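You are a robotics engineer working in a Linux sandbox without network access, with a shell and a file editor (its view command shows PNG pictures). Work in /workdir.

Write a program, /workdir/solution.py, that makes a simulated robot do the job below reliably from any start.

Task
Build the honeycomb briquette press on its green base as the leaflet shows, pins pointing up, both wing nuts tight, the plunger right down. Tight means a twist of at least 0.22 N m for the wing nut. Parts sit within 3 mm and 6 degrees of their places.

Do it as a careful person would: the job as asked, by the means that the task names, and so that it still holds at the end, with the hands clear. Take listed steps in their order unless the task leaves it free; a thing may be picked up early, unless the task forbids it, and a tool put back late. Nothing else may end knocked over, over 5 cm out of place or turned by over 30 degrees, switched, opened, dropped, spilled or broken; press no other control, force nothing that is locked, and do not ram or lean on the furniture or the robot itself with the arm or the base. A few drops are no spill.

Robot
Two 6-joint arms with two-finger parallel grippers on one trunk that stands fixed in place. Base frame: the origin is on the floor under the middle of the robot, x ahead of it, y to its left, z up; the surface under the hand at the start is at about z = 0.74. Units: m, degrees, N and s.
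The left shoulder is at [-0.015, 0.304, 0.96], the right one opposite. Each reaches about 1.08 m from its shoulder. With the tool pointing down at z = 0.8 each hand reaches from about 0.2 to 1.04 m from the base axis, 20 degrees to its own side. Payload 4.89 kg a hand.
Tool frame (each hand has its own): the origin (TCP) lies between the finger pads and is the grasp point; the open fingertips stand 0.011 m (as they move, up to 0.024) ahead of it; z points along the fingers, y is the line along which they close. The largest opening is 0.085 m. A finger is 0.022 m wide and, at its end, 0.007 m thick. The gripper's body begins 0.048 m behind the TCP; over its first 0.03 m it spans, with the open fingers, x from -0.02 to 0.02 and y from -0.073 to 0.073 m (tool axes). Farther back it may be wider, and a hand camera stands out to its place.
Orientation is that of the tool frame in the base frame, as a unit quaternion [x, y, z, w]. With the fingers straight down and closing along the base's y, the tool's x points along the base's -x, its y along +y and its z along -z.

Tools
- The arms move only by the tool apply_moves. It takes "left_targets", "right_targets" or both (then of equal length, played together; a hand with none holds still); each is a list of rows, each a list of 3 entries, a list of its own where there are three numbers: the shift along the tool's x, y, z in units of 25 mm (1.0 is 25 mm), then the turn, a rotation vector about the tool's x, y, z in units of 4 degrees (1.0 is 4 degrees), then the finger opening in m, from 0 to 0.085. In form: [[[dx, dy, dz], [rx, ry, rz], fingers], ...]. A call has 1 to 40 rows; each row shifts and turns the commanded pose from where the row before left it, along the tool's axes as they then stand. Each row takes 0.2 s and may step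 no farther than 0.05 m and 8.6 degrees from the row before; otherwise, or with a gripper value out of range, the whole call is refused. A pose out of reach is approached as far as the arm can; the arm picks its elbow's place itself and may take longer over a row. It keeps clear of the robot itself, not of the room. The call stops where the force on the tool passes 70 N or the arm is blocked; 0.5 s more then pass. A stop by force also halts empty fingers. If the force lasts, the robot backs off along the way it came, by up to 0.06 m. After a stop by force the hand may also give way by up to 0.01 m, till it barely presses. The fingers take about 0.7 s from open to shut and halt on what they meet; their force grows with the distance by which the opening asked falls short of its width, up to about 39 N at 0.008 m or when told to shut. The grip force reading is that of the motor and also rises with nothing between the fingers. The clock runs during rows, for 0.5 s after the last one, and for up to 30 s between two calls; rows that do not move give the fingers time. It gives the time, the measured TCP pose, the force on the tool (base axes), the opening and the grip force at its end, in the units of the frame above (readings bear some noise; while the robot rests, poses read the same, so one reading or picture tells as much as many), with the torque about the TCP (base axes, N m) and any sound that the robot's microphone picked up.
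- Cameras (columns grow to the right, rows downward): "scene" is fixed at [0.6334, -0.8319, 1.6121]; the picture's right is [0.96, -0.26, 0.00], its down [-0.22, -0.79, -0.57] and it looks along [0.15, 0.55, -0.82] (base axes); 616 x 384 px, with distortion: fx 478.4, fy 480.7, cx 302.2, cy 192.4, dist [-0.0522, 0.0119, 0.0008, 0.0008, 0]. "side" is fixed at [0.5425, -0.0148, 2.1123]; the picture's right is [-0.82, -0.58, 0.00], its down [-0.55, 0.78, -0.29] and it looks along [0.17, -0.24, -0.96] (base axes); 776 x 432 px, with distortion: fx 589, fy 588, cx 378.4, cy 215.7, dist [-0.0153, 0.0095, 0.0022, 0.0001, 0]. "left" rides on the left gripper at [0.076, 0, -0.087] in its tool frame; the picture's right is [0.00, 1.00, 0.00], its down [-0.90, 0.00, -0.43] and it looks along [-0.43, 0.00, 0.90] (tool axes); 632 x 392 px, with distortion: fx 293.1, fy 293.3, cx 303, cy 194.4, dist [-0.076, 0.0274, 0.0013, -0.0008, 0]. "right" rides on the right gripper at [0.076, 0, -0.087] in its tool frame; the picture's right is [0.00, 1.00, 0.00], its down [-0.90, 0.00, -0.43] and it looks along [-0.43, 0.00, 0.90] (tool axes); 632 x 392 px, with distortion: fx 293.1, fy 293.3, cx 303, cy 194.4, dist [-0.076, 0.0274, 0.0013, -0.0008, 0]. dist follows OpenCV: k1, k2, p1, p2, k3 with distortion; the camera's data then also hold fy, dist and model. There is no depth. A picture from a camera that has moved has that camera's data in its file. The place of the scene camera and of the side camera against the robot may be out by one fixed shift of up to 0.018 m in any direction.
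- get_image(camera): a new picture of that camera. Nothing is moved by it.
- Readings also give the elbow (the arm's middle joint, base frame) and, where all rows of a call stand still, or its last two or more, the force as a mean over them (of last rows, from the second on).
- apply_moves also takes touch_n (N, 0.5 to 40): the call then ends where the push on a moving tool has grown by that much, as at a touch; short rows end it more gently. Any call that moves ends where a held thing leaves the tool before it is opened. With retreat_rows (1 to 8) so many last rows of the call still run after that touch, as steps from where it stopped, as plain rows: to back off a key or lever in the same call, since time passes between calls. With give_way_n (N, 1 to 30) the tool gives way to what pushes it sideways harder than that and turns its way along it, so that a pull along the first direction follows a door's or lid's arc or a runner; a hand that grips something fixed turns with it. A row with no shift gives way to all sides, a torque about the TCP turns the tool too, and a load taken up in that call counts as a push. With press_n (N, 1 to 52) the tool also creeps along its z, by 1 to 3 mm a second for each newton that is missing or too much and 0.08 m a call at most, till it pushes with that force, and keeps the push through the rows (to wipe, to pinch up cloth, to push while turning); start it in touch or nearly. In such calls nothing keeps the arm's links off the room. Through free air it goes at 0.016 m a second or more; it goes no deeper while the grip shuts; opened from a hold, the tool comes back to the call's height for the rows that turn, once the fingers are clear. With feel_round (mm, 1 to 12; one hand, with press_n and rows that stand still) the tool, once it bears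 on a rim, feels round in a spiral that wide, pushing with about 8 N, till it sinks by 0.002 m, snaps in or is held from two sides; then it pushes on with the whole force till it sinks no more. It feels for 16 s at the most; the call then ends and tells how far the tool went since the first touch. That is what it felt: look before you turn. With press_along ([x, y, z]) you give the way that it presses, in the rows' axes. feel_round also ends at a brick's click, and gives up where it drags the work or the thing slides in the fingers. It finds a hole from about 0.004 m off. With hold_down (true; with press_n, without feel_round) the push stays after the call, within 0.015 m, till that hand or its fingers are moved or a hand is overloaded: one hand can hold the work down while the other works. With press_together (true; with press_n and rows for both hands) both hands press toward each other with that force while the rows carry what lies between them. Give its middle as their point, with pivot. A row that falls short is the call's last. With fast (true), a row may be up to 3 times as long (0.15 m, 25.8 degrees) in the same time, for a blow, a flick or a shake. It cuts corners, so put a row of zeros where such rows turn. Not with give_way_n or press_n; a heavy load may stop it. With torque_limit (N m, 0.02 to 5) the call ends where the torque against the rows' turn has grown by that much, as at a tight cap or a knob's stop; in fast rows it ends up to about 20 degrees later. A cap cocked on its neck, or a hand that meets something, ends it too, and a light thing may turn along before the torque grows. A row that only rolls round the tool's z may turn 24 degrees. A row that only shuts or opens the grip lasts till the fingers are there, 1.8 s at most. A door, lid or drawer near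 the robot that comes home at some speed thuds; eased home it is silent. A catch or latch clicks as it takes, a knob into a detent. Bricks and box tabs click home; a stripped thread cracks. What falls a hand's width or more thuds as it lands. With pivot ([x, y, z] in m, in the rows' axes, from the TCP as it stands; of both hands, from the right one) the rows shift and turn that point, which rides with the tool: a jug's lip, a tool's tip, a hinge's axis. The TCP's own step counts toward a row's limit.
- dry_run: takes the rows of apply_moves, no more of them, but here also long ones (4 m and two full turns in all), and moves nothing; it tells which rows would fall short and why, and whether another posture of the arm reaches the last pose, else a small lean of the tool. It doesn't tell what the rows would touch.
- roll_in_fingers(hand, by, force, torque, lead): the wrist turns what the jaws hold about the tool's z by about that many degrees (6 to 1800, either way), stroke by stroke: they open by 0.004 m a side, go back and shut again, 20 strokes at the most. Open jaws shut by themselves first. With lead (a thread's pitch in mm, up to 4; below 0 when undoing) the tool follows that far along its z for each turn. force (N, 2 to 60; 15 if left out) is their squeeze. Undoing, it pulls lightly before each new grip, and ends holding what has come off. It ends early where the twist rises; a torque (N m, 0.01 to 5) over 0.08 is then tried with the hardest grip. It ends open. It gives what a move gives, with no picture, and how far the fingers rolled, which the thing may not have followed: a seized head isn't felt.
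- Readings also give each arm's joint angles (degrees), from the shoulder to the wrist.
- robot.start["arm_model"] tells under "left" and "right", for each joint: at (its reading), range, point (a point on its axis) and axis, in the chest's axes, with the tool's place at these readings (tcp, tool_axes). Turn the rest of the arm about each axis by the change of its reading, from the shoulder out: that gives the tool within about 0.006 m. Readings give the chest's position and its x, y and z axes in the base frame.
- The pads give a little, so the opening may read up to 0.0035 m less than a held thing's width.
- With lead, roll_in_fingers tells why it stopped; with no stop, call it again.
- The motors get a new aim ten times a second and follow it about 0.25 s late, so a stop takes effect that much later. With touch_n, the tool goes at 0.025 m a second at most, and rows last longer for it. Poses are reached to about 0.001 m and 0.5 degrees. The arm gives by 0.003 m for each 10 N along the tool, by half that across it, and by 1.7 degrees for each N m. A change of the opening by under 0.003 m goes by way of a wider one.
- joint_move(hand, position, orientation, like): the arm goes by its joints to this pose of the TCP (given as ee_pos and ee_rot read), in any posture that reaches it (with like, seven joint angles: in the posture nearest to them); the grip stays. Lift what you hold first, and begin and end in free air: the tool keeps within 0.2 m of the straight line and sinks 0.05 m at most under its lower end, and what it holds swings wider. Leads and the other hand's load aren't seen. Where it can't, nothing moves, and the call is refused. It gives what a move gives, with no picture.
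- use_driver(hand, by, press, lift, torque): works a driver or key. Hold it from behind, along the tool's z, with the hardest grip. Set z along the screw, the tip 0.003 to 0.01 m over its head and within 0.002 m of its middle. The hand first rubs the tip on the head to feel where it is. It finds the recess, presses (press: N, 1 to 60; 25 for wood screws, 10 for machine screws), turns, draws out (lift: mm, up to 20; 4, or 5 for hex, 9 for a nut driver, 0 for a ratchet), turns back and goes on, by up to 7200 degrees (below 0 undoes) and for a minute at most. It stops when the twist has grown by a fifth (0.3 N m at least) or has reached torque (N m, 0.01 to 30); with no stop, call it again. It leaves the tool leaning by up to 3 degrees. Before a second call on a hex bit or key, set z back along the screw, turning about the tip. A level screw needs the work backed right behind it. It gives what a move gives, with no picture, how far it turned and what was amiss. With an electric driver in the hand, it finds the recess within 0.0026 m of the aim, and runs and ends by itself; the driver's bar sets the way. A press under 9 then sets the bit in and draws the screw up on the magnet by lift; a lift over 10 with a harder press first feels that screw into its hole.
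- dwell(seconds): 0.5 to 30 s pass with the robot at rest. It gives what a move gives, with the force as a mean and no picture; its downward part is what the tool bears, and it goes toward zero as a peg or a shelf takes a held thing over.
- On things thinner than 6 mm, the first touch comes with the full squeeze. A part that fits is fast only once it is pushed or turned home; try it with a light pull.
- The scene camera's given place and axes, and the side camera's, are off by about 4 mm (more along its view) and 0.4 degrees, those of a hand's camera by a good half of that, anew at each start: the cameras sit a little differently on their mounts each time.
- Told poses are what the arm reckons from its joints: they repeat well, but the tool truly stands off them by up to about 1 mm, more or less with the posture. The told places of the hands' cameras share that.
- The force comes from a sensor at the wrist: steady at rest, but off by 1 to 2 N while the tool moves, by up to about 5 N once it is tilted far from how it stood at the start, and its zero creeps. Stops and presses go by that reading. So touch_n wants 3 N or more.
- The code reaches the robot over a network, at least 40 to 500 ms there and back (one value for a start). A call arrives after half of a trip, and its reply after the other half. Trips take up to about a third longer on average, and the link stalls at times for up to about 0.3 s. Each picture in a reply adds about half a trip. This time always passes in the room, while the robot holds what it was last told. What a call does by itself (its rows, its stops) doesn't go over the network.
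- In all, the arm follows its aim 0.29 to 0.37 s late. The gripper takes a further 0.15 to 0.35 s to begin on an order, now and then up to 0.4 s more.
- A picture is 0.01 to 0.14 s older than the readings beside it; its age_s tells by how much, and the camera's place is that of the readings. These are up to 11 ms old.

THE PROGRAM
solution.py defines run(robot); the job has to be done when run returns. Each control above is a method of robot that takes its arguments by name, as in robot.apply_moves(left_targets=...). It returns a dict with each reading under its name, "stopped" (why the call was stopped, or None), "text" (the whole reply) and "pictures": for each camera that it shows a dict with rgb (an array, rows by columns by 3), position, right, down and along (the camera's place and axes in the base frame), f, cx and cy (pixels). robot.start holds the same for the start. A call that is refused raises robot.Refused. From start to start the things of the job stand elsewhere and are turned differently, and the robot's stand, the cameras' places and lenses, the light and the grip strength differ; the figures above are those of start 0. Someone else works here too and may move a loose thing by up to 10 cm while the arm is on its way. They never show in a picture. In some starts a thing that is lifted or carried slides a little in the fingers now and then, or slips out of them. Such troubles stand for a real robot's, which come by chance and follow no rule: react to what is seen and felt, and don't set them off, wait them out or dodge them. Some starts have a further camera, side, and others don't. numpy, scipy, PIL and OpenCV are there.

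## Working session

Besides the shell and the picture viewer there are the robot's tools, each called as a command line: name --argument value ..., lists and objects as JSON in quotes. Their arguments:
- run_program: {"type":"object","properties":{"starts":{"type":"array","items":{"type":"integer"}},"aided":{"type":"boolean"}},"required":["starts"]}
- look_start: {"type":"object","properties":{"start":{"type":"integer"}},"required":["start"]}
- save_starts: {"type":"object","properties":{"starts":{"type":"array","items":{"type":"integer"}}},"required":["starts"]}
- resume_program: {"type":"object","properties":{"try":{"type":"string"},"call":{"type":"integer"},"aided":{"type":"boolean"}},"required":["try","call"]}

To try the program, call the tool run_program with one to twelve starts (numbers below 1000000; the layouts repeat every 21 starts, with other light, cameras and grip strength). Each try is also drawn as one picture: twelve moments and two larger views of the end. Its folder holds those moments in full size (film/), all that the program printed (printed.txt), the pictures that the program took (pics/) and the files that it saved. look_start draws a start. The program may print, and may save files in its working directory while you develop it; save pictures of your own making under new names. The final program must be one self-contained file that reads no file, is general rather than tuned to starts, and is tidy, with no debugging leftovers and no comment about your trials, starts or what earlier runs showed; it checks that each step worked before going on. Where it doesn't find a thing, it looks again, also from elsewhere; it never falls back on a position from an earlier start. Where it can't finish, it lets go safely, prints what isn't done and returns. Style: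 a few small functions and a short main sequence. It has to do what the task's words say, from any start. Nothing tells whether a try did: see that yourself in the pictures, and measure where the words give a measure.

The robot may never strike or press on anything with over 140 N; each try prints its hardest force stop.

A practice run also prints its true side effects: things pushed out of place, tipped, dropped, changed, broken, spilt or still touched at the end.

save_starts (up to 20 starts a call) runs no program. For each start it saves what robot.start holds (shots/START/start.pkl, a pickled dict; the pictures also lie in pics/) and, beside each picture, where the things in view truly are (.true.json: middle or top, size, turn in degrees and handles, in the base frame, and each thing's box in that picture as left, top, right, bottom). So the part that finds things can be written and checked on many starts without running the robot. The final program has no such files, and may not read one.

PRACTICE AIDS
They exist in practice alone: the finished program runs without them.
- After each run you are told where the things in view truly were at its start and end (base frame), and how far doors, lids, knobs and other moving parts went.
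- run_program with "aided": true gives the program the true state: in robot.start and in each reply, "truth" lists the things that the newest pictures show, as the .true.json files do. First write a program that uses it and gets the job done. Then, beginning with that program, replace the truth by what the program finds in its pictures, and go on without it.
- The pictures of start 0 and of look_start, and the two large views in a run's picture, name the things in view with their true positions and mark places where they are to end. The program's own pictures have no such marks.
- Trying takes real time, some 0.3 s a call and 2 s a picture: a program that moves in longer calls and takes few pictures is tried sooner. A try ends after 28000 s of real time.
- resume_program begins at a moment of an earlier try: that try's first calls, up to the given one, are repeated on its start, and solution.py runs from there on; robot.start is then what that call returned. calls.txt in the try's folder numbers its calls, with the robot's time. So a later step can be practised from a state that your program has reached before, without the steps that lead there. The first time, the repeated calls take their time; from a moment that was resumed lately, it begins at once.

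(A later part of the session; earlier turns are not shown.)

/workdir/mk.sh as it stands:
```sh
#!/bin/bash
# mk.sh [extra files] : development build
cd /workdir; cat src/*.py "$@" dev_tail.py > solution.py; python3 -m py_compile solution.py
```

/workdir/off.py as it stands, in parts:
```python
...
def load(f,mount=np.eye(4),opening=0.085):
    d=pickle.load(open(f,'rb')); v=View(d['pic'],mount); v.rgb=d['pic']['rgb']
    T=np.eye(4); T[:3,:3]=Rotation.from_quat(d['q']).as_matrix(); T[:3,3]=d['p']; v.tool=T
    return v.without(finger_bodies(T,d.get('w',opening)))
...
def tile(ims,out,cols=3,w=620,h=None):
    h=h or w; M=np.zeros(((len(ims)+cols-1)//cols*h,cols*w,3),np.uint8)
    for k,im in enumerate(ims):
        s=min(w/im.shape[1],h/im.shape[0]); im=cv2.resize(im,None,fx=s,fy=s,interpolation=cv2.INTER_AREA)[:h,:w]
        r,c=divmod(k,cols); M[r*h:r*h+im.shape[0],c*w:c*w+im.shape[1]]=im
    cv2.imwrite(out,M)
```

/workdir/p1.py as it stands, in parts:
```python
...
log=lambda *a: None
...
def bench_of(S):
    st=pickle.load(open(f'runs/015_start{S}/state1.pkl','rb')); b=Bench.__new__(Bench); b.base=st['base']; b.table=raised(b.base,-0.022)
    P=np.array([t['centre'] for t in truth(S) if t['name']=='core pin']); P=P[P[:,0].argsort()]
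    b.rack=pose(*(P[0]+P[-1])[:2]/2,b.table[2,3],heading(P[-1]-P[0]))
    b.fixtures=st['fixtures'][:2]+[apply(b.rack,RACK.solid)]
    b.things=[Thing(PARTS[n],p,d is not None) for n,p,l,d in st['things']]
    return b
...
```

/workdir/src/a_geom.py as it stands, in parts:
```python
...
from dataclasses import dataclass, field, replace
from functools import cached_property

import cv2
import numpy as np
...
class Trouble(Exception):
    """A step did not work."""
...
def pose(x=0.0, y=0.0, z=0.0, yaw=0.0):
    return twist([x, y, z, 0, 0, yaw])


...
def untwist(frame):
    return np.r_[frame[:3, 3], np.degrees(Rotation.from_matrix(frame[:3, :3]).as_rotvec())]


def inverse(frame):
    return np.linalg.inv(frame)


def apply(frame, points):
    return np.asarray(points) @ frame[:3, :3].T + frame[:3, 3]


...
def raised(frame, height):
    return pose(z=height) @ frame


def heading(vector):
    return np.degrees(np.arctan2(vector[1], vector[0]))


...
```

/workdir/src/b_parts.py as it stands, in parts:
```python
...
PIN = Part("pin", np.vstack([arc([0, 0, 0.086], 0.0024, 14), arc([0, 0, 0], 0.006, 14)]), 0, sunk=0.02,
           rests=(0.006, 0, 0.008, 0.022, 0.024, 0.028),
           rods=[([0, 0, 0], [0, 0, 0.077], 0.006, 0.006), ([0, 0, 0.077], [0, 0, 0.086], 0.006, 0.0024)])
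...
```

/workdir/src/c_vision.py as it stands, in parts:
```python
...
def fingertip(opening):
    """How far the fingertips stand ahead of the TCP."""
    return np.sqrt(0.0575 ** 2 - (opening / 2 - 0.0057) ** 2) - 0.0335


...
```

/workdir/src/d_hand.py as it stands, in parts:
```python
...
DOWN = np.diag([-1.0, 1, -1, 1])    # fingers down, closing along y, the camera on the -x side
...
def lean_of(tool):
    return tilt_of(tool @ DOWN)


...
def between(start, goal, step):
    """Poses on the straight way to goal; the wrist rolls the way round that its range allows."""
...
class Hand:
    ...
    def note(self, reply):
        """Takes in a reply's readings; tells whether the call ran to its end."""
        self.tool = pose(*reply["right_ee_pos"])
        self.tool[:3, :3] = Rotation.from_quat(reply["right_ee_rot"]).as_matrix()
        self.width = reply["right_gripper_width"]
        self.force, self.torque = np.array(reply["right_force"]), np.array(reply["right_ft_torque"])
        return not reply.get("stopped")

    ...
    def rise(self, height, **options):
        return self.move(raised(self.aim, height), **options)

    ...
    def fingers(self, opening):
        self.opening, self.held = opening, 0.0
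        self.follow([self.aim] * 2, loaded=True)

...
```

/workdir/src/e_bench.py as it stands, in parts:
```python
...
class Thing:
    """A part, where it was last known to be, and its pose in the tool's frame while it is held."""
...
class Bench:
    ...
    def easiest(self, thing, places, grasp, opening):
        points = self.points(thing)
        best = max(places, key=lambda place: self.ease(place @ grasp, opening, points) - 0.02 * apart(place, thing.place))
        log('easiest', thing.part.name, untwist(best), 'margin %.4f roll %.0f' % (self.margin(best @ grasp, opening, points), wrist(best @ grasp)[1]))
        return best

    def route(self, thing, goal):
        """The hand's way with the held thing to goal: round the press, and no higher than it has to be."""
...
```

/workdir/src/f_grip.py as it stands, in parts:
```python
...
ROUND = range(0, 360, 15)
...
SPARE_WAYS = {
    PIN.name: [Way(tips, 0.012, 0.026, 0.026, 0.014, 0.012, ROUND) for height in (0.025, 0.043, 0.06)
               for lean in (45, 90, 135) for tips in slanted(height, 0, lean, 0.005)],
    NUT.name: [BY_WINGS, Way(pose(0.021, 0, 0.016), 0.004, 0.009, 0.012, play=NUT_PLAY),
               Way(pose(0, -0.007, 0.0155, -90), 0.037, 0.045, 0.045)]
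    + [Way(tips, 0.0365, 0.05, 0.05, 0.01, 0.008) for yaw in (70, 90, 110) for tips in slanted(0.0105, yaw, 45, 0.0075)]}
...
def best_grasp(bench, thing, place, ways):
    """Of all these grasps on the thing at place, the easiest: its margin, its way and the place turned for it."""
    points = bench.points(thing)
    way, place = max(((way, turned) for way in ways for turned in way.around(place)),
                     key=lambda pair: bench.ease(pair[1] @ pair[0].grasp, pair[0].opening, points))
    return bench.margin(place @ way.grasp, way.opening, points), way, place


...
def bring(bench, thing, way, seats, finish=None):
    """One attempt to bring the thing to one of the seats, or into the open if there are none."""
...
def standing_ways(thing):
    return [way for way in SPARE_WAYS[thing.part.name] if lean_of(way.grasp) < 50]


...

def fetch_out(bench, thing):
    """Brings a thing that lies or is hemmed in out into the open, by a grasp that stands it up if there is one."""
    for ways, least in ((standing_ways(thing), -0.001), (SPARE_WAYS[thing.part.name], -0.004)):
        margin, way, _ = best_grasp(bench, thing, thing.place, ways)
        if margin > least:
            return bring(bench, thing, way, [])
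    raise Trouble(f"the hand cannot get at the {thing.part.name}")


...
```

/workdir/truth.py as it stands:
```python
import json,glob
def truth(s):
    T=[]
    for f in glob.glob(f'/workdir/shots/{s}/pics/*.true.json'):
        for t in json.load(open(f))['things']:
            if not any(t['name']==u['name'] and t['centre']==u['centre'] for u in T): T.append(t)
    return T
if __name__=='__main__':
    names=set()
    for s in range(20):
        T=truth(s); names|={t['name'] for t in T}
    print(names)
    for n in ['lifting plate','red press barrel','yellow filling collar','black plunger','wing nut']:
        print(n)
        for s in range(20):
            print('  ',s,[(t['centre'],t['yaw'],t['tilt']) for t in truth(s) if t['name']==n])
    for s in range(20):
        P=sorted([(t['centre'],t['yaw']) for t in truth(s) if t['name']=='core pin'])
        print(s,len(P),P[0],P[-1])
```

View /workdir/v/a.png

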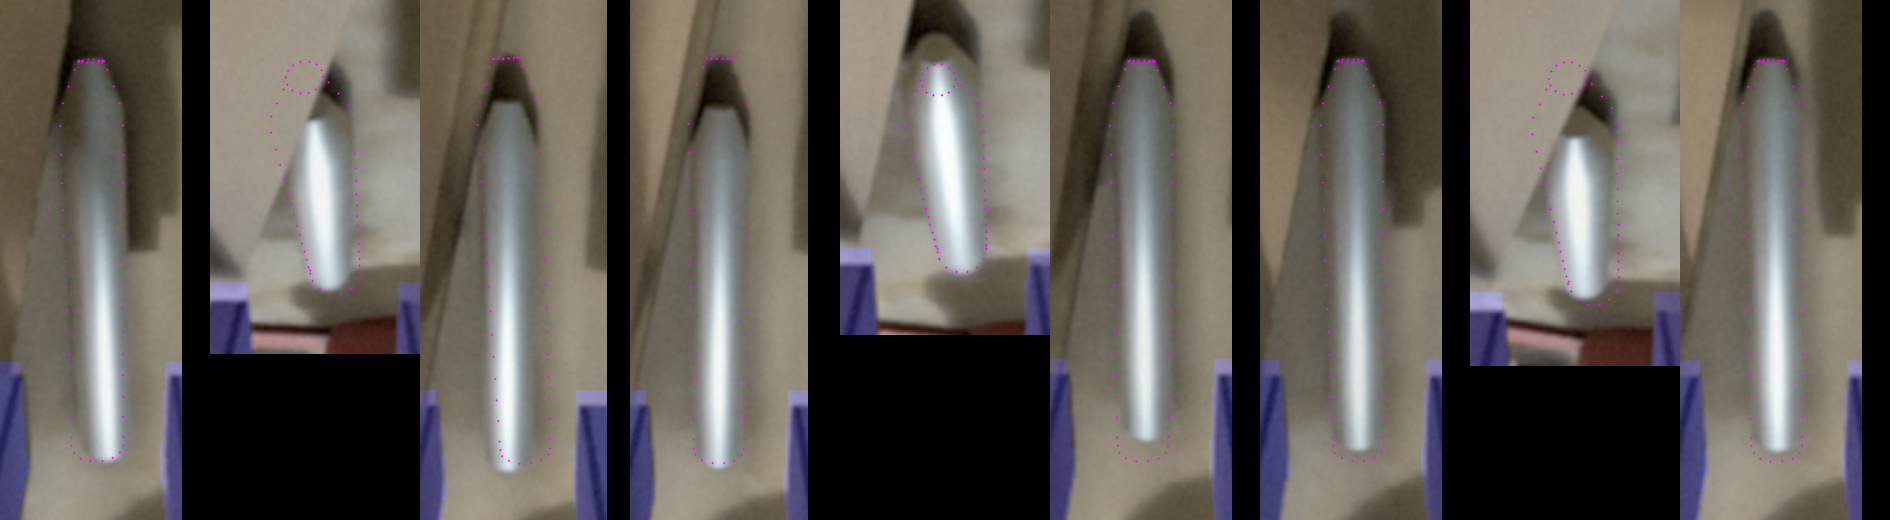

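```bash
cd /workdir && python3 - <<'E'
def sub(f,a,b):
    s=open(f).read(); assert s.count(a)==1,(f,a,s.count(a)); open(f,'w').write(s.replace(a,b))
sub('src/f_grip.py','for height in (0.025, 0.043, 0.06)','for height in np.linspace(0.013, 0.073, 5)')
sub('src/f_grip.py','''def fetch_out(bench, thing):
    """Brings a thing that lies or is hemmed in out into the open, by a grasp that stands it up if there is one."""
    for ways, least in ((standing_ways(thing), -0.001), (SPARE_WAYS[thing.part.name], -0.004)):
        margin, way, _ = best_grasp(bench, thing, thing.place, ways)
        if margin > least:
            return bring(bench, thing, way, [])
    raise Trouble(f"the hand cannot get at the {thing.part.name}")
''','''def shove(bench, thing):
    """Pushes a thing that no grasp fits toward the open with shut fingers."""
    hand, points, body = bench.hand, bench.points(thing), apply(thing.place, thing.part.surface)
    foot = body[:, 2].min()
    gaps = cKDTree(points[points[:, 2] > foot + 0.004, :2])
    options = []
    for bearing in heading(thing.place[:3, 2]) + np.array(ROUND):
        frame = pose(*body[:, :2].mean(0), foot + 0.002 + fingertip(0), bearing)
        rear = apply(inverse(frame), body)[:, 0].min()
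        ahead = [gaps.query((body + step * frame[:3, 0])[:, :2])[0] for step in (0.015, 0.03, 0.05)]
        for side, yaw in product((-0.007, 0, 0.007), (-90, 90)):
            path = [frame @ pose(rear + step, side, 0, yaw) @ DOWN for step in (-0.02, 0, 0.02, 0.042)]
            margin = min([bench.margin(tool, 0, points) for tool in path] + [np.min(ahead)])
            options.append((10 * min(margin, 0.001) + ahead[-1].clip(0, 0.02).mean() - abs(side) / 10, margin, path))
    _, margin, path = max(options, key=lambda option: option[0])
    log('shove', thing.part.name, margin, untwist(path[0]), untwist(path[-1]))
    thing.lost, hand.opening = True, 0
    hand.travel(raised(path[0], 0.03))
    if hand.move(path[0], step=0.004, touch_n=6):
        hand.move(path[-1], step=0.004, touch_n=6)
    hand.go(raised(hand.aim, 0.05))


def fetch_out(bench, thing):
    """Brings a thing that lies or is hemmed in out into the open, by a grasp that stands it up if there is one."""
    for ways in (standing_ways(thing), SPARE_WAYS[thing.part.name]):
        margin, way, _ = best_grasp(bench, thing, thing.place, ways)
        if margin > -0.002:
            return bring(bench, thing, way, [])
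    return shove(bench, thing)
''')
sub('src/a_geom.py','from functools import cached_property\n','from functools import cached_property\nfrom itertools import product\n')
E
cat > p2.py <<'E'
from p1 import *
class H:
    def travel(s,g): pass
    def move(s,*a,**k): return True
    def go(s,*a): pass
    aim=np.eye(4)
import p1
for f in sorted(glob.glob('v/hunt_*')):
    S=int(f.split('_')[1]); b=bench_of(S); pl=pickle.load(open(f,'rb')); b.hand=H()
    pl=pl if isinstance(pl,np.ndarray) else pl[0]
    th=Thing(PIN,pl,False); t=time.time(); out=[]
    for ways in (standing_ways(th),SPARE_WAYS['pin']):
        m,w,p=best_grasp(b,th,th.place,ways); out.append('%5.1f lean %2.0f'%(m*1e3,lean_of(p@w.grasp)))
    p1.log=lambda *a: out.append(('%.1f'%(a[2]*1e3),apply(inverse(b.base),a[3][:3]),apply(inverse(b.base),a[4][:3])))
    shove(b,th)
    print(f,apply(inverse(b.base)@pl,PIN.middle),'hd %.0f'%heading((inverse(b.base)@pl)[:3,2]),out,'%.1fs'%(time.time()-t))
E
python3 p2.py
```

```text
v/hunt_13_1.pkl [-0.006  0.008  0.014] hd 119 ['-132.3 lean 51', '  0.7 lean  6', ('-8.2', array([0.031, 0.017, 0.03 ]), array([-0.029,  0.002,  0.03 ]))] 2.4s
v/hunt_13_2.pkl [ 0.062 -0.088 -0.016] hd -144 [' -2.7 lean 46', ' -1.0 lean  5', ('0.3', array([ 0.003, -0.11 ,  0.003]), array([ 0.061, -0.088,  0.003]))] 2.2s
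v/hunt_2_0.pkl [ 0.058  0.134 -0.002] hd -59 ['-133.3 lean 62', ' 15.0 lean 18', ('0.2', array([0.023, 0.117, 0.008]), array([0.083, 0.134, 0.008]))] 2.3s
v/hunt_2_2.pkl [-0.013  0.008  0.012] hd 64 ['  0.5 lean 47', '  0.5 lean 47', ('-8.8', array([ 0.005, -0.045,  0.031]), array([-0.015,  0.014,  0.031]))] 2.5s
v/hunt_3_0.pkl [ 0.043  0.113 -0.014] hd -122 [' -1.1 lean 44', ' 15.0 lean  4', ('9.2', array([-0.002,  0.115,  0.004]), array([0.06 , 0.112, 0.004]))] 2.4s
v/hunt_3_1.pkl [0.005 0.012 0.012] hd -103 ['-11.6 lean 47', '  0.0 lean 46', ('-6.4', array([-0.004,  0.076,  0.029]), array([-0.002,  0.014,  0.029]))] 2.4s
v/hunt_3_2.pkl [-0.011 -0.09  -0.016] hd -139 ['-31.9 lean 49', ' -1.1 lean  7', ('2.3', array([-0.053, -0.075,  0.002]), array([ 0.005, -0.095,  0.002]))] 2.4s
v/hunt_3_3.pkl [-0.073  0.134 -0.009] hd -175 [' -2.7 lean 37', ' -1.7 lean 19', ('-0.1', array([-0.009,  0.14 ,  0.002]), array([-0.07 ,  0.134,  0.002]))] 2.6s
v/hunt_4_2.pkl [-0.081  0.066 -0.016] hd -178 [' -8.1 lean 43', ' -5.0 lean 16', ('-0.3', array([-0.018,  0.075,  0.001]), array([-0.08 ,  0.073,  0.001]))] 2.7s
v/hunt_8_2.pkl [ 0.001 -0.011  0.012] hd -101 [' -9.0 lean 47', '  0.6 lean 46', ('-8.8', array([ 0.028, -0.017,  0.031]), array([-0.033, -0.005,  0.031]))] 2.5s
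v/hunt_9_3.pkl [-0.026  0.084 -0.013] hd -155 [' -9.6 lean 43', ' -7.2 lean 25', ('0.0', array([0.035, 0.105, 0.004]), array([-0.021,  0.079,  0.004]))] 2.9s
```

```bash
cd /workdir && cat > x5.py <<'E'


# ---- experiment: let go mid-carry
_set_down, _N, _R = set_down, {}, []
def set_down(bench, thing, way, seats):
    hand = bench.hand
    if not _R: _R.append(np.random.default_rng(int(abs(hand.robot.start['left_ee_pos'][1]) * 1e6 + bench.base[0, 3] * 1e7)))
    key = thing.part.name
    if getattr(thing, 'seen', False) or seats[0][2, 3] < bench.table[2, 3] + 0.004: return _set_down(bench, thing, way, seats)
    thing.seen = True; _N[key] = _N.get(key, -1) + 1
    if _N[key] not in DROPS.get(key, ()): return _set_down(bench, thing, way, seats)
    share = _R[0].uniform(0.3, 1.0)
    seat = bench.easiest(thing, seats, inverse(thing.grip), way.release)
    hand.rise(0.015, step=0.005)
    path = [hand.aim]
    for g in bench.route(thing, raised(seat, way.entry + 0.016) @ inverse(thing.grip)): path += between(path[-1], g, 0.03)
    k = int(share * (len(path) - 1))
    path = path + path[-1:] * 4
    steps = [untwist(inverse(a) @ b) for a, b in zip(path, path[1:])]
    rows = [[list(s[:3] / 0.025), list(s[3:] / 4), 0 if i < k - 1 else way.width + 0.012] for i, s in enumerate(steps)][:k + 4]
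    hand.note(hand.robot.apply_moves(right_targets=rows[:40])); hand.aim = hand.tool; hand.held = 0
    log('DROPPED', key, share, untwist(hand.tool @ thing.grip))
    raise Trouble('dropped on purpose')
E
cat > x5a.py <<'E'
DROPS = {'pin': (0, 2, 4, 6)}
def fit_barrel(bench): raise Trouble('end of experiment')
def clear_nuts(bench): pass
E
./mk.sh x5.py x5a.py
```

```text
(no output)
```

run_program --starts '[2,3,13]'

```text
start 2: the program ran to its end; ended at 1224 s after 441 calls; force stops 1, the hardest at 71 N; side effects: none; picture: runs/017_start2/film.png
truly, at the start (base frame, m): lifting plate middle [0.872, -0.166, 0.757], turned -48.0 degrees; core pin middle [0.724, -0.183, 0.789], turned -102.0 degrees; core pin middle [0.717, -0.214, 0.789], turned -102.0 degrees; core pin middle [0.711, -0.246, 0.789], turned -102.0 degrees; core pin middle [0.704, -0.277, 0.789], turned -102.0 degrees; core pin middle [0.697, -0.308, 0.789], turned -102.0 degrees; core pin middle [0.69, -0.34, 0.789], turned -102.0 degrees; core pin middle [0.683, -0.371, 0.789], turned -102.0 degrees; red press barrel middle [0.607, -0.458, 0.775], turned -50.0 degrees; yellow filling collar middle [1.015, -0.328, 0.757], turned 43.0 degrees; black plunger middle [0.712, -0.594, 0.811], turned 133.0 degrees; wing nut middle [0.89, -0.43, 0.752], turned -132.0 degrees; wing nut middle [0.937, -0.442, 0.752], turned -107.0 degrees; yellow guard plate middle [0.545, -0.608, 0.781], turned -135.0 degrees; white geared roller middle [0.472, -0.57, 0.769], turned 135.0 degrees; red geared roller middle [0.409, -0.523, 0.769], turned -45.0 degrees
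truly, at the end (base frame, m): lifting plate middle [0.813, -0.375, 0.765], turned 45.0 degrees; core pin middle [0.724, -0.183, 0.789], turned -102.0 degrees; core pin middle [0.717, -0.214, 0.789], turned -102.0 degrees; core pin middle [0.711, -0.246, 0.789], turned -102.0 degrees; core pin middle [0.704, -0.277, 0.789], turned -102.0 degrees; core pin middle [0.697, -0.308, 0.789], turned -102.0 degrees; core pin middle [0.786, -0.367, 0.791], turned -179.0 degrees; core pin middle [0.683, -0.371, 0.789], turned -102.0 degrees; red press barrel middle [0.607, -0.458, 0.775], turned -50.0 degrees; yellow filling collar middle [1.015, -0.328, 0.757], turned 43.0 degrees; black plunger middle [0.712, -0.594, 0.811], turned 133.0 degrees; wing nut middle [0.89, -0.43, 0.752], turned -132.0 degrees; wing nut middle [0.937, -0.442, 0.752], turned -107.0 degrees; brass bearing bar middle [0.304, -0.82, 0.746], turned -135.0 degrees; brass bearing bar middle [0.269, -0.855, 0.746], turned -135.0 degrees; black knob nut middle [0.258, -0.916, 0.75], turned -135.0 degrees
pin: dropped on purpose
pin: it is no longer there
pin: it is no longer there
pin: the hand did not get to its goal
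pin: the fingers did not close on it properly
pin: the fingers did not close on it properly
pin: the fingers did not close on it properly
pin: the fingers met something
pin: the fingers did not close on it properly
pin: the fingers met something
Stopped: the pin could not be set in place. Not fitted: pins, barrel, wing nuts, collar, plunger.

start 3: the program ran to its end; ended at 669 s after 279 calls; force stops 0; side effects: none; picture: runs/017_start3/film.png
truly, at the start (base frame, m): lifting plate middle [0.889, -0.197, 0.757], turned -44.0 degrees; core pin middle [0.742, -0.182, 0.789], turned -129.0 degrees; core pin middle [0.722, -0.207, 0.789], turned -129.0 degrees; core pin middle [0.702, -0.232, 0.789], turned -129.0 degrees; core pin middle [0.681, -0.257, 0.789], turned -129.0 degrees; core pin middle [0.661, -0.282, 0.789], turned -129.0 degrees; core pin middle [0.641, -0.307, 0.789], turned -129.0 degrees; core pin middle [0.621, -0.331, 0.789], turned -129.0 degrees; red press barrel middle [0.628, -0.49, 0.775], turned -57.0 degrees; yellow filling collar middle [1.019, -0.331, 0.757], turned -134.0 degrees; black plunger middle [0.793, -0.61, 0.811], turned 23.0 degrees; wing nut middle [0.899, -0.498, 0.752], turned -18.0 degrees; wing nut middle [0.883, -0.427, 0.752], turned -127.0 degrees; red geared roller middle [0.409, -0.523, 0.769], turned -45.0 degrees; white geared roller middle [0.472, -0.57, 0.769], turned 135.0 degrees; roller cradle middle [0.441, -0.546, 0.746], turned -135.0 degrees
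truly, at the end (base frame, m): lifting plate middle [0.814, -0.375, 0.765], turned 45.0 degrees; core pin middle [0.742, -0.182, 0.789], turned -129.0 degrees; core pin middle [0.722, -0.207, 0.789], turned -129.0 degrees; core pin middle [0.702, -0.232, 0.789], turned -129.0 degrees; core pin middle [0.949, -0.452, 0.746], turned -105.0 degrees; core pin middle [0.661, -0.282, 0.789], turned -129.0 degrees; core pin middle [0.641, -0.307, 0.789], turned -129.0 degrees; core pin middle [0.621, -0.332, 0.789], turned -129.0 degrees; red press barrel middle [0.628, -0.49, 0.775], turned -57.0 degrees; yellow filling collar middle [1.019, -0.331, 0.757], turned -134.0 degrees; black plunger middle [0.793, -0.61, 0.811], turned 23.0 degrees; wing nut middle [0.899, -0.499, 0.752], turned -19.0 degrees; wing nut middle [0.883, -0.425, 0.752], turned -129.0 degrees; press leaflet middle [1.046, -0.607, 0.873], turned -135.0 degrees; plate rest middle [0.889, -0.197, 0.747], turned -134.0 degrees; pin block middle [0.682, -0.257, 0.752], turned -129.0 degrees
pin: dropped on purpose
pin: it slipped out of the fingers
pin: it slipped out of the fingers
pin: it slipped out of the fingers
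Stopped: the pin could not be set in place. Not fitted: pins, barrel, wing nuts, collar, plunger.

start 13: the program ran to its end; ended at 871 s after 327 calls; force stops 0; side effects: none; picture: runs/017_start13/film.png
truly, at the start (base frame, m): lifting plate middle [0.867, -0.166, 0.757], turned -43.0 degrees; core pin middle [0.785, -0.233, 0.789], turned -155.0 degrees; core pin middle [0.756, -0.247, 0.789], turned -155.0 degrees; core pin middle [0.727, -0.261, 0.789], turned -155.0 degrees; core pin middle [0.698, -0.274, 0.789], turned -155.0 degrees; core pin middle [0.669, -0.288, 0.789], turned -155.0 degrees; core pin middle [0.64, -0.302, 0.789], turned -155.0 degrees; core pin middle [0.612, -0.315, 0.789], turned -155.0 degrees; red press barrel middle [0.588, -0.46, 0.775], turned -52.0 degrees; yellow filling collar middle [1.008, -0.302, 0.757], turned 122.0 degrees; black plunger middle [0.776, -0.625, 0.811], turned -97.0 degrees; wing nut middle [0.969, -0.488, 0.752], turned -90.0 degrees; wing nut middle [0.94, -0.408, 0.752], turned 156.0 degrees; white geared roller middle [0.472, -0.57, 0.769], turned 135.0 degrees; red geared roller middle [0.409, -0.523, 0.769], turned -45.0 degrees; yellow guard plate middle [0.545, -0.608, 0.781], turned -135.0 degrees
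truly, at the end (base frame, m): lifting plate middle [0.814, -0.375, 0.765], turned 45.0 degrees; core pin middle [0.778, -0.231, 0.789], turned -157.0 degrees; core pin middle [0.794, -0.268, 0.746], turned 108.0 degrees; core pin middle [0.727, -0.261, 0.789], turned -155.0 degrees; core pin middle [0.698, -0.274, 0.789], turned -155.0 degrees; core pin middle [0.669, -0.288, 0.789], turned -155.0 degrees; core pin middle [0.64, -0.302, 0.789], turned -155.0 degrees; core pin middle [0.612, -0.315, 0.789], turned -155.0 degrees; red press barrel middle [0.588, -0.46, 0.775], turned -52.0 degrees; yellow filling collar middle [1.008, -0.302, 0.757], turned 122.0 degrees; black plunger middle [0.776, -0.625, 0.811], turned -97.0 degrees; wing nut middle [0.969, -0.488, 0.752], turned -90.0 degrees; wing nut middle [0.94, -0.408, 0.752], turned 156.0 degrees; pin block middle [0.698, -0.274, 0.752], turned -155.0 degrees; plate rest middle [0.867, -0.166, 0.747], turned -133.0 degrees; press leaflet middle [1.046, -0.607, 0.873], turned -135.0 degrees
pin: dropped on purpose
pin: the fingers met something
pin: the fingers met something
pin: the fingers met something
pin: the fingers met something
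pin: the fingers met something
pin: the fingers met something
pin: the fingers met something
pin: the fingers met something
pin: the fingers met something
Stopped: the pin could not be set in place. Not fitted: pins, barrel, wing nuts, collar, plunger.
```

```bash
cd /workdir && cat > lg.sh <<'E'
#!/bin/bash
# lg.sh run from-pattern count : log without calls, picture numbers folded in
awk '/^  #[0-9]+ picture/{p=$1;next} /^  #/{next} {print p, $0}' runs/$1/log.txt | sed -n "/$2/,\$p" | grep -v -E '^#[0-9]+ (route)' | sed -E 's/ +/ /g; s/\[ /[/g; s/([0-9]\.[0-9]{3})[0-9]+/\1/g; s/([0-9]{2}\.)[0-9]{3}/\1/g' | cut -c1-${4:-190} | head -${3:-40}
E
chmod +x lg.sh; ./lg.sh 017_start2 DROPPED 48; echo; ./lg.sh 017_start3 DROPPED 44;  echo; ./lg.sh 017_start13 DROPPED 14
```

```text
#72 DROPPED pin 0.720 [0.839 -0.382 0.783 -0.067 0.223 -15.]
#72 TROUBLE pin dropped on purpose
#72 LOST pin [0.839 -0.382 0.783 -0.067 0.223 -15.]
#94 spot pin [0.38 0.34 0.34 0.34] 0.48 [0.716 -0.552 0.742 -30. -3.921 -89.] tilt 27 -> [0.716 -0.552 0.742 -30. -3.921 -89.]
#110 spot pin [0.3 0.3 0.29 0.29] 0.51 [0.715 -0.553 0.738 4.777 6.182 92. ] tilt 7 -> [0.715 -0.553 0.738 4.777 6.182 92. ]
#110 take pin [0.715 -0.553 0.738 6.778 5.165 122.] margin 0.011 lean 43 way [0.002 0. 0.043 0. 45. 0. ]
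#115 relook pin [0.110] [1.4 -3.8 0.4 | -0.0 -0.1 -0.5]
#115 TROUBLE pin it is no longer there
#133 spot pin [0.24 0.23 0.2 0.19] 0.47 [0.643 -0.671 0.756 34. -98. 50.] tilt 99 -> [0.643 -0.671 0.756 34. -98. 50.]
#149 spot pin [0.46 0.27 0.26 0.23] 0.55 [0.676 -0.521 0.738 -16. -11. -73.] tilt 18 -> [0.676 -0.521 0.738 -16. -11. -73.]
#149 take pin [0.676 -0.521 0.738 -17. -6.142 -43.] margin 0.015 lean 18 way [0. 0. 0.061 0. 0. 0. ]
#154 relook pin [-0.014] [-3.0 1.6 1.0 | -0.1 0.1 -0.6]
#154 TROUBLE pin it is no longer there
#172 spot pin [0.19 0.19 0.18 0.18] 0.47 [0.55 -0.768 0.745 82. 87. 117.] tilt 91 -> [0.55 -0.768 0.745 82. 87. 117.]
#188 spot pin [0.26 0.25 0.23 0.23] 0.55 [0.416 -0.627 0.745 58. 91. 115.] tilt 85 -> [0.416 -0.627 0.745 58. 91. 115.]
#188 take pin [0.416 -0.627 0.745 -96. -21. -94.] margin 0.015 lean 42 way [0.002 0. 0.073 68. 0. 166.]
#188 TROUBLE pin the hand did not get to its goal
#210 spot pin [0.32 0.3 0.29 0.29] 0.52 [0.479 -0.755 0.748 59. 100. 106.] tilt 93 -> [0.479 -0.755 0.748 59. 100. 106.]
#226 spot pin [0.34 0.33 0.32 0.3 ] 0.55 [0.301 -0.841 0.743 -65. -17. -29.] tilt 67 -> [0.301 -0.841 0.743 -65. -17. -29.]
#226 take pin [0.301 -0.841 0.743 -40.07 -70. -106.] margin 0.015 lean 35 way [0.002 0. 0.073 0. 45. 0. ]
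#231 relook pin [-0.172] [-0.0 0.0 0.0 | -0.0 -0.0 0.0]
#231 TROUBLE pin the fingers did not close on it properly
#251 spot pin [0.17 0.14] 0.52 [0.478 -0.757 0.745 8.965 100. 76. ] tilt 91 -> [0.478 -0.757 0.745 8.965 100. 76. ]
#267 spot pin [0.35 0.35 0.31 0.29] 0.56 [0.306 -0.770 0.775 92. 85. -61.] tilt 115 -> [0.306 -0.770 0.775 92. 85. -61.]
#267 take pin [0.306 -0.770 0.775 59. -113. 66.] margin 0.015 lean 30 way [0.002 0. 0.013 166. 0. 68. ]
#272 relook pin [-0.218] [0.0 0.0 -0.0 | 0.0 -0.0 -0.0]
#272 TROUBLE pin the fingers did not close on it properly
#292 spot pin [0.17 0.15] 0.51 [0.478 -0.754 0.746 -102. -56. -109.] tilt 92 -> [0.478 -0.754 0.746 -102. -56. -109.]
#308 spot pin [0.3 0.3 0.3 0.29] 0.56 [0.300 -0.843 0.742 -24. 79. 119.] tilt 67 -> [0.300 -0.843 0.742 -24. 79. 119.]
#308 take pin [0.300 -0.843 0.742 -44. -63. -101.] margin 0.015 lean 29 way [0.002 0. 0.073 0. 45. 0. ]
#313 relook pin [-0.136] [-0.0 -0.0 0.0 | 0.0 0.0 -0.0]
#313 TROUBLE pin the fingers did not close on it properly
#333 spot pin [0.18 0.14] 0.52 [0.478 -0.756 0.747 -90. 30. -41.] tilt 93 -> [0.478 -0.756 0.747 -90. 30. -41.]
#349 spot pin [0.36 0.33 0.31 0.29] 0.55 [0.337 -0.816 0.769 61. -98. -59.] tilt 108 -> [0.337 -0.816 0.769 61. -98. -59.]
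#349 take pin [0.337 -0.816 0.769 4.079 -108. -19.] margin 0.015 lean 30 way [0.002 0. 0.013 166. 0. 68. ]
#355 relook pin [-0.124] [-0.0 0.0 0.0 | -0.0 -0.0 -0.0]
#355 TROUBLE pin the fingers met something
#374 spot pin [0.18 0.15 0.1 0.06] 0.55 [0.568 -0.938 0.749 -111. -51. -111.] tilt 95 -> [0.568 -0.938 0.749 -111. -51. -111.]
#390 spot pin [0.3 0.29 0.28 0.25] 0.43 [0.342 -0.793 0.781 112. -63. -66.] tilt 116 -> [0.342 -0.793 0.781 112. -63. -66.]
#390 take pin [0.342 -0.793 0.781 31. -112. -13.] margin 0.015 lean 28 way [0.002 0. 0.013 166. 0. 68. ]
#395 relook pin [-0.078] [-0.0 -0.0 0.0 | -0.0 -0.0 0.0]
#395 TROUBLE pin the fingers did not close on it properly
#415 spot pin [0.17 0.15 0.13 0.09] 0.51 [0.479 -0.754 0.747 61. 99. 108.] tilt 93 -> [0.479 -0.754 0.747 61. 99. 108.]
#431 spot pin [0.29 0.29 0.29 0.29] 0.53 [0.261 -0.798 0.744 73. 36. 78.] tilt 74 -> [0.261 -0.798 0.744 73. 36. 78.]
#431 take pin [0.261 -0.798 0.744 -101. 33. -141.] margin 0.015 lean 34 way [0.002 0. 0.073 0. 45. 0. ]
#437 relook pin [-0.139] [0.0 -0.0 0.0 | -0.0 0.0 0.0]
#437 TROUBLE pin the fingers met something
#437 GIVE UP the pin could not be set in place

#59 DROPPED pin 0.300 [0.788 -0.339 0.783 0.149 0.292 6.893]
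#59 TROUBLE pin dropped on purpose
#59 LOST pin [0.788 -0.339 0.783 0.149 0.292 6.893]
#81 spot pin [0.23 0.23 0.22 0.18] 0.69 [0.774 -0.340 0.767 8.465 -112. -69.] tilt 102 -> [0.774 -0.340 0.767 8.465 -112. -69.]
#81 take pin [0.774 -0.340 0.767 -56. -86. -18.] margin 0.015 lean 24 way [-0.005 0. 0.043 127. 0. 127.]
#86 relook pin [0.418] [0.0 0.0 0.0 | 0.0 0.0 -0.0]
#86 easiest pin [0.905 -0.441 0.745 119. -15. 119.] margin 0.011 roll -4
#91 in hand pin [0.2 0.25 0.24 0.35 0.28 0.34 0.28 0.41 0.28 0.43 0.26 0.25 0.28 0.12] [-3.6 0.2 37.2 | -1.2 178.3 0.1] w 0.012 grip [0.042, 0.001, 0.018, 127., 0.376, -127.]
#91 easiest pin [0.916 -0.483 0.745 -35. 84. 35.] margin 0.012 roll -124
#94 in hand pin [0.25 0.41 0.36 0.39 0.41 0.47 0.49 0.4 0.5 0.47 0.44 0.45 0.39 0.35] [2.2 0.1 0.1 | -0.0 0.9 1.5] w 0.012 grip [-0.046, 0.000, 0.017, -125., -0.571, -128.]
#94 lowered [-1.7 0.2 0.5 | 0.1 -0.1 -0.2] [0.1 -0.1 0.9] [-0.02 0.03 0.05]
#101 placed pin [0.436] [1.1 0.9 0.1 | 0.9 -0.9 -0.0]
#101 take pin [0.916 -0.483 0.745 -100. -41. -100.] margin 0.014 lean 0 way [-0.005 0. 0.028 127. 0. 127.]
#106 relook pin [0.202] [0.0 0.0 0.0 | 0.0 0.0 -0.0]
#106 easiest pin [0.905 -0.441 0.745 119. -15. 119.] margin 0.015 roll -5
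#111 in hand pin [0.27 0.36 0.39 0.44 0.41 0.41 0.41 0.36 0.41 0.15 0.25 0.1 0.28 0.09] [-24.1 0.3 38.4 | 0.2 -178.4 0.3] w 0.011 grip [0.027, 0.000, 0.018, -127., 0.144, 127.]
#111 easiest pin [0.978 -0.483 0.745 -100. 41. 100.] margin 0.014 roll -35
#111 TROUBLE pin it slipped out of the fingers
#111 LOST pin [0.979 -0.483 0.801 -100. 41. 100. ]
#131 spot pin [0.18 0.17 0.16 0.14] 0.67 [0.866 -0.478 0.745 92. 41. 84.] tilt 89 -> [0.866 -0.478 0.745 92. 41. 84.]
#131 take pin [0.866 -0.478 0.745 121. -12. 123.] margin 0.004 lean 1 way [-0.005 0. 0.073 127. 0. 127.]
#136 relook pin [0.511] [0.0 0.0 0.0 | 0.0 -0.0 -0.0]
#136 easiest pin [0.978 -0.421 0.745 35. -84. 35.] margin 0.013 roll -123
#141 in hand pin [0.33 0.22 0.35 0.31 0.41 0.27 0.35 0.28 0.47 0.6 0.27 0.33 0.24 0.28] [56.7 -0.6 39.2 | -0.9 178.6 0.9] w 0.012 grip [0.072, 0.000, 0.018, -126., -0.354, 127.]
#141 easiest pin [0.916 -0.483 0.745 -35. 84. 35.] margin 0.014 roll -122
#144 in hand pin [0.26 0.22 0.32 0.28 0.37 0.38 0.53 0.48 0.32 0.39 0.35 0.42 0.36 0.36] [0.3 0.1 0.2 | -0.0 -0.4 -0.1] w 0.012 grip [-0.015, -0.000, 0.018, -125., -0.014, -128.]
#144 lowered [-1.2 -0.3 0.4 | 0.0 -0.1 0.1] [0. -0.6 1.3] [0.06 0.04 0.03]
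#151 placed pin [0.384] [1.1 -0.1 0.7 | -0.8 -0.5 0.0]
#151 take pin [0.916 -0.483 0.745 -100. -41. -100.] margin 0.014 lean 0 way [-0.005 0. 0.028 127. 0. 127.]
#156 relook pin [0.097] [0.0 0.0 0.0 | 0.0 0.0 -0.0]
#156 easiest pin [0.905 -0.441 0.745 119. -15. 119.] margin 0.015 roll -4
#161 in hand pin [0.25 0.25 0.3 0.41 0.31 0.44 0.38 0.53 0.34 0.4 0.3 0.13 0.31 0.11] [-29.4 -0.4 40.1 | 0.7 -178.6 0.2] w 0.011 grip [0.028, 0.000, 0.019, 127., -0.047, -127.]
#161 easiest pin [0.978 -0.483 0.745 -100. 41. 100.] margin 0.015 roll -35
#164 in hand pin [0.1 0.36 0.19 0.26 0.46 0.28 0.52 0.26 0.39 0.28 0.31 0.31 0.25 0.23] [0.2 0.2 0.0 | -0.1 -0.4 -0.1] w 0.011 grip [-0.057, -0.000, 0.021, -128., -0.433, -125.]
#164 lowered [0.1 -0.3 -0.6 | -0.2 -0.2 -0.3] [-0.1 -0.3 1. ] [0.05 -0.01 0.04]
#171 placed pin [0.305] [0.7 -0.4 -1.6 | 0.0 -0.9 -0.0]
#171 take pin [0.978 -0.483 0.745 -35. -84. -35.] margin 0.014 lean 0 way [-0.005 0. 0.058 0. 90. 0. ]
#176 relook pin [0.259] [0.0 -0.0 0.0 | -0.0 0.0 -0.0]
#176 easiest pin [0.99 -0.464 0.745 -11. -89. -11. ] margin 0.015 roll -5
#176 TROUBLE pin it slipped out of the fingers
#176 LOST pin [0.978 -0.483 0.760 -35. -84. -35.]
#197 spot pin [0.18 0.17 0.17 0.15] 0.7 [0.979 -0.485 0.744 -98. 49. 107.] tilt 89 -> [0.979 -0.485 0.744 -98. 49. 107.]
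#197 take pin [0.979 -0.485 0.744 -29. -86. -40.] margin -0.000 lean 7 way [-0.005 0. 0.073 0. 90. 0. ]
#202 relook pin [0.576] [-0.0 0.0 -0.0 | -0.0 0.0 0.0]

#104 DROPPED pin 0.518 [0.839 -0.381 0.784 0.181 -0.032 -15.]
#104 TROUBLE pin dropped on purpose
#104 LOST pin [0.839 -0.381 0.784 0.181 -0.032 -15.]
#126 spot pin [0.19 0.19 0.18 0.17] 0.75 [0.834 -0.255 0.746 50. -73. -25.] tilt 89 -> [0.834 -0.255 0.746 50. -73. -25.]
#126 take pin [0.834 -0.255 0.746 6.710 -89. 22.] margin -0.001 lean 10 way [-0.005 0. 0.028 0. 90. 0. ]
#131 relook pin [0.453] [0.0 0.0 -0.0 | 0.0 0.0 0.0]
#131 TROUBLE pin the fingers met something
#150 spot pin [0.2 0.19 0.19 0.18] 0.75 [0.834 -0.256 0.747 71. -61. -49.] tilt 91 -> [0.834 -0.256 0.747 71. -61. -49.]
#150 take pin [0.834 -0.256 0.747 6.299 -90. 20.] margin -0.000 lean 9 way [-0.005 0. 0.028 0. 90. 0. ]
#155 relook pin [0.482] [0.0 0.0 0.0 | 0.0 -0.0 -0.0]
#155 TROUBLE pin the fingers met something
#174 spot pin [0.2 0.19 0.18 0.17] 0.74 [0.752 -0.281 0.745 -88. 42. -72.] tilt 90 -> [0.752 -0.281 0.745 -88. 42. -72.]
#174 take pin [0.752 -0.281 0.745 -118. -24. -121.] margin -0.000 lean 6 way [-0.005 0. 0.058 127. 0. 127.]
#179 relook pin [0.529] [0.0 -0.0 0.0 | -0.0 -0.0 -0.0]
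```

```bash
cd /workdir && grep -E '^  #(13[0-3]|15[5-6]|180) ' runs/017_start13/log.txt | cut -c1-200;  grep -E '^  #(8[78]|10[789]|11[0-3]|17[789]|180) ' runs/017_start3/log.txt | cut -c1-200; python3 - <<'E'
import pickle,cv2,numpy as np
from off import tile
ims=[]
for d,ns in (('017_start13',(131,)),('017_start3',(86,91,94,106,111,141,161,176))):
  for n in ns:
    im=pickle.load(open(f'/workdir/runs/{d}/p%03d.pkl'%n,'rb'))['pic']['rgb'][:,:,::-1]
    im=(255*(im/255.)**0.75).astype(np.uint8).copy(); cv2.putText(im,str(n),(4,16),0,0.6,(0,255,255),1); ims.append(im)
tile(ims,'v/a.png',3,632,392)
E
```

```text
  #130 apply 2  t354.0 [0.8069, -0.2555, 0.7956] F [-1.5, -0.1, -0.2] T [-0.03, -0.23, 0.05] w 0.0264 0.0 q6 -13.0 
  #131 picture
  #132 apply 9 {'touch_n': 8} t355.8 [0.8065, -0.257, 0.7906] F [-1.6, -0.5, 1.3] T [0.04, -0.15, 0.03] w 0.0264 0.0 q6 -13.2 stopped in row 4 (right hand): TOUCH
  #133 apply 2  t357.0 [0.8064, -0.2569, 0.7907] F [-1.0, -0.5, 0.8] T [0.06, -0.17, 0.02] w 0.0264 0.0 q6 -13.1 
  #155 picture
  #156 apply 9 {'touch_n': 8} t419.0 [0.8055, -0.2581, 0.7904] F [-1.1, -0.7, 1.6] T [0.04, -0.15, 0.04] w 0.0257 0.1 q6 -12.3 stopped in row 4 (right hand): TOUCH
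  #180 apply 9 {'touch_n': 8} t481.9 [0.8064, -0.2604, 0.7897] F [-0.3, -0.4, 0.8] T [0.05, -0.1, 0.01] w 0.026 0.0 q6 -13.5 stopped in row 4 (right hand): TOUCH
  #87 apply 9 {'touch_n': 8} t229.3 [0.7476, -0.3031, 0.7753] F [0.7, 0.9, 0.5] T [-0.08, 0.1, 0.0] w 0.0265 0.1 q6 -124.3 
  #88 apply 2  t231.2 [0.7476, -0.3031, 0.7754] F [0.3, 0.5, 0.3] T [-0.03, 0.1, 0.03] w 0.0121 39.8 q6 -124.4 
  #107 apply 9 {'touch_n': 8} t274.8 [0.9368, -0.4639, 0.7644] F [-0.1, -0.6, 0.1] T [0.06, 0.0, 0.03] w 0.0265 0.0 q6 -56.5 
  #108 apply 2  t276.7 [0.9368, -0.4639, 0.7645] F [0.1, -0.7, 0.2] T [0.07, 0.03, 0.02] w 0.0121 39.9 q6 -56.5 
  #109 apply 5  t278.7 [0.9368, -0.4636, 0.7794] F [0.3, -0.1, -2.0] T [0.01, 0.06, 0.01] w 0.0121 40.0 q6 -56.5 
  #110 apply 11  t281.9 [0.9328, -0.4485, 0.7946] F [0.2, 0.5, -1.1] T [-0.05, 0.05, 0.03] w 0.0117 39.4 q6 4.6 
  #111 picture
  #112 apply 5  t284.4 [0.9327, -0.4484, 0.8095] F [0.1, -0.4, -1.3] T [0.06, 0.04, 0.02] w 0.0117 39.6 q6 4.6 
  #113 apply 8  t286.6 [0.9411, -0.4463, 0.8207] F [0.4, 0.0, -0.2] T [0.01, 0.06, 0.03] w 0.0 32.3 q6 34.5 heard: thud stopped in row 8 (right hand): the held thing left the tool; the commanded pose 
  #177 apply 9 {'touch_n': 8} t430.5 [0.9374, -0.442, 0.7649] F [0.2, -0.5, 0.2] T [0.07, 0.05, 0.04] w 0.0265 0.1 q6 35.0 
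  #178 apply 2  t432.4 [0.9374, -0.4421, 0.7651] F [0.4, -0.5, 0.5] T [0.09, 0.07, 0.02] w 0.0117 39.9 q6 35.0 
  #179 apply 5  t434.4 [0.9373, -0.4421, 0.7798] F [0.2, -0.1, -0.9] T [0.01, 0.03, 0.01] w 0.0 32.4 q6 35.0 
  #180 apply 2  t436.1 [0.9372, -0.4421, 0.7796] F [0.1, -0.7, -0.6] T [0.08, 0.02, 0.02] w 0.0261 0.0 q6 35.0 
```

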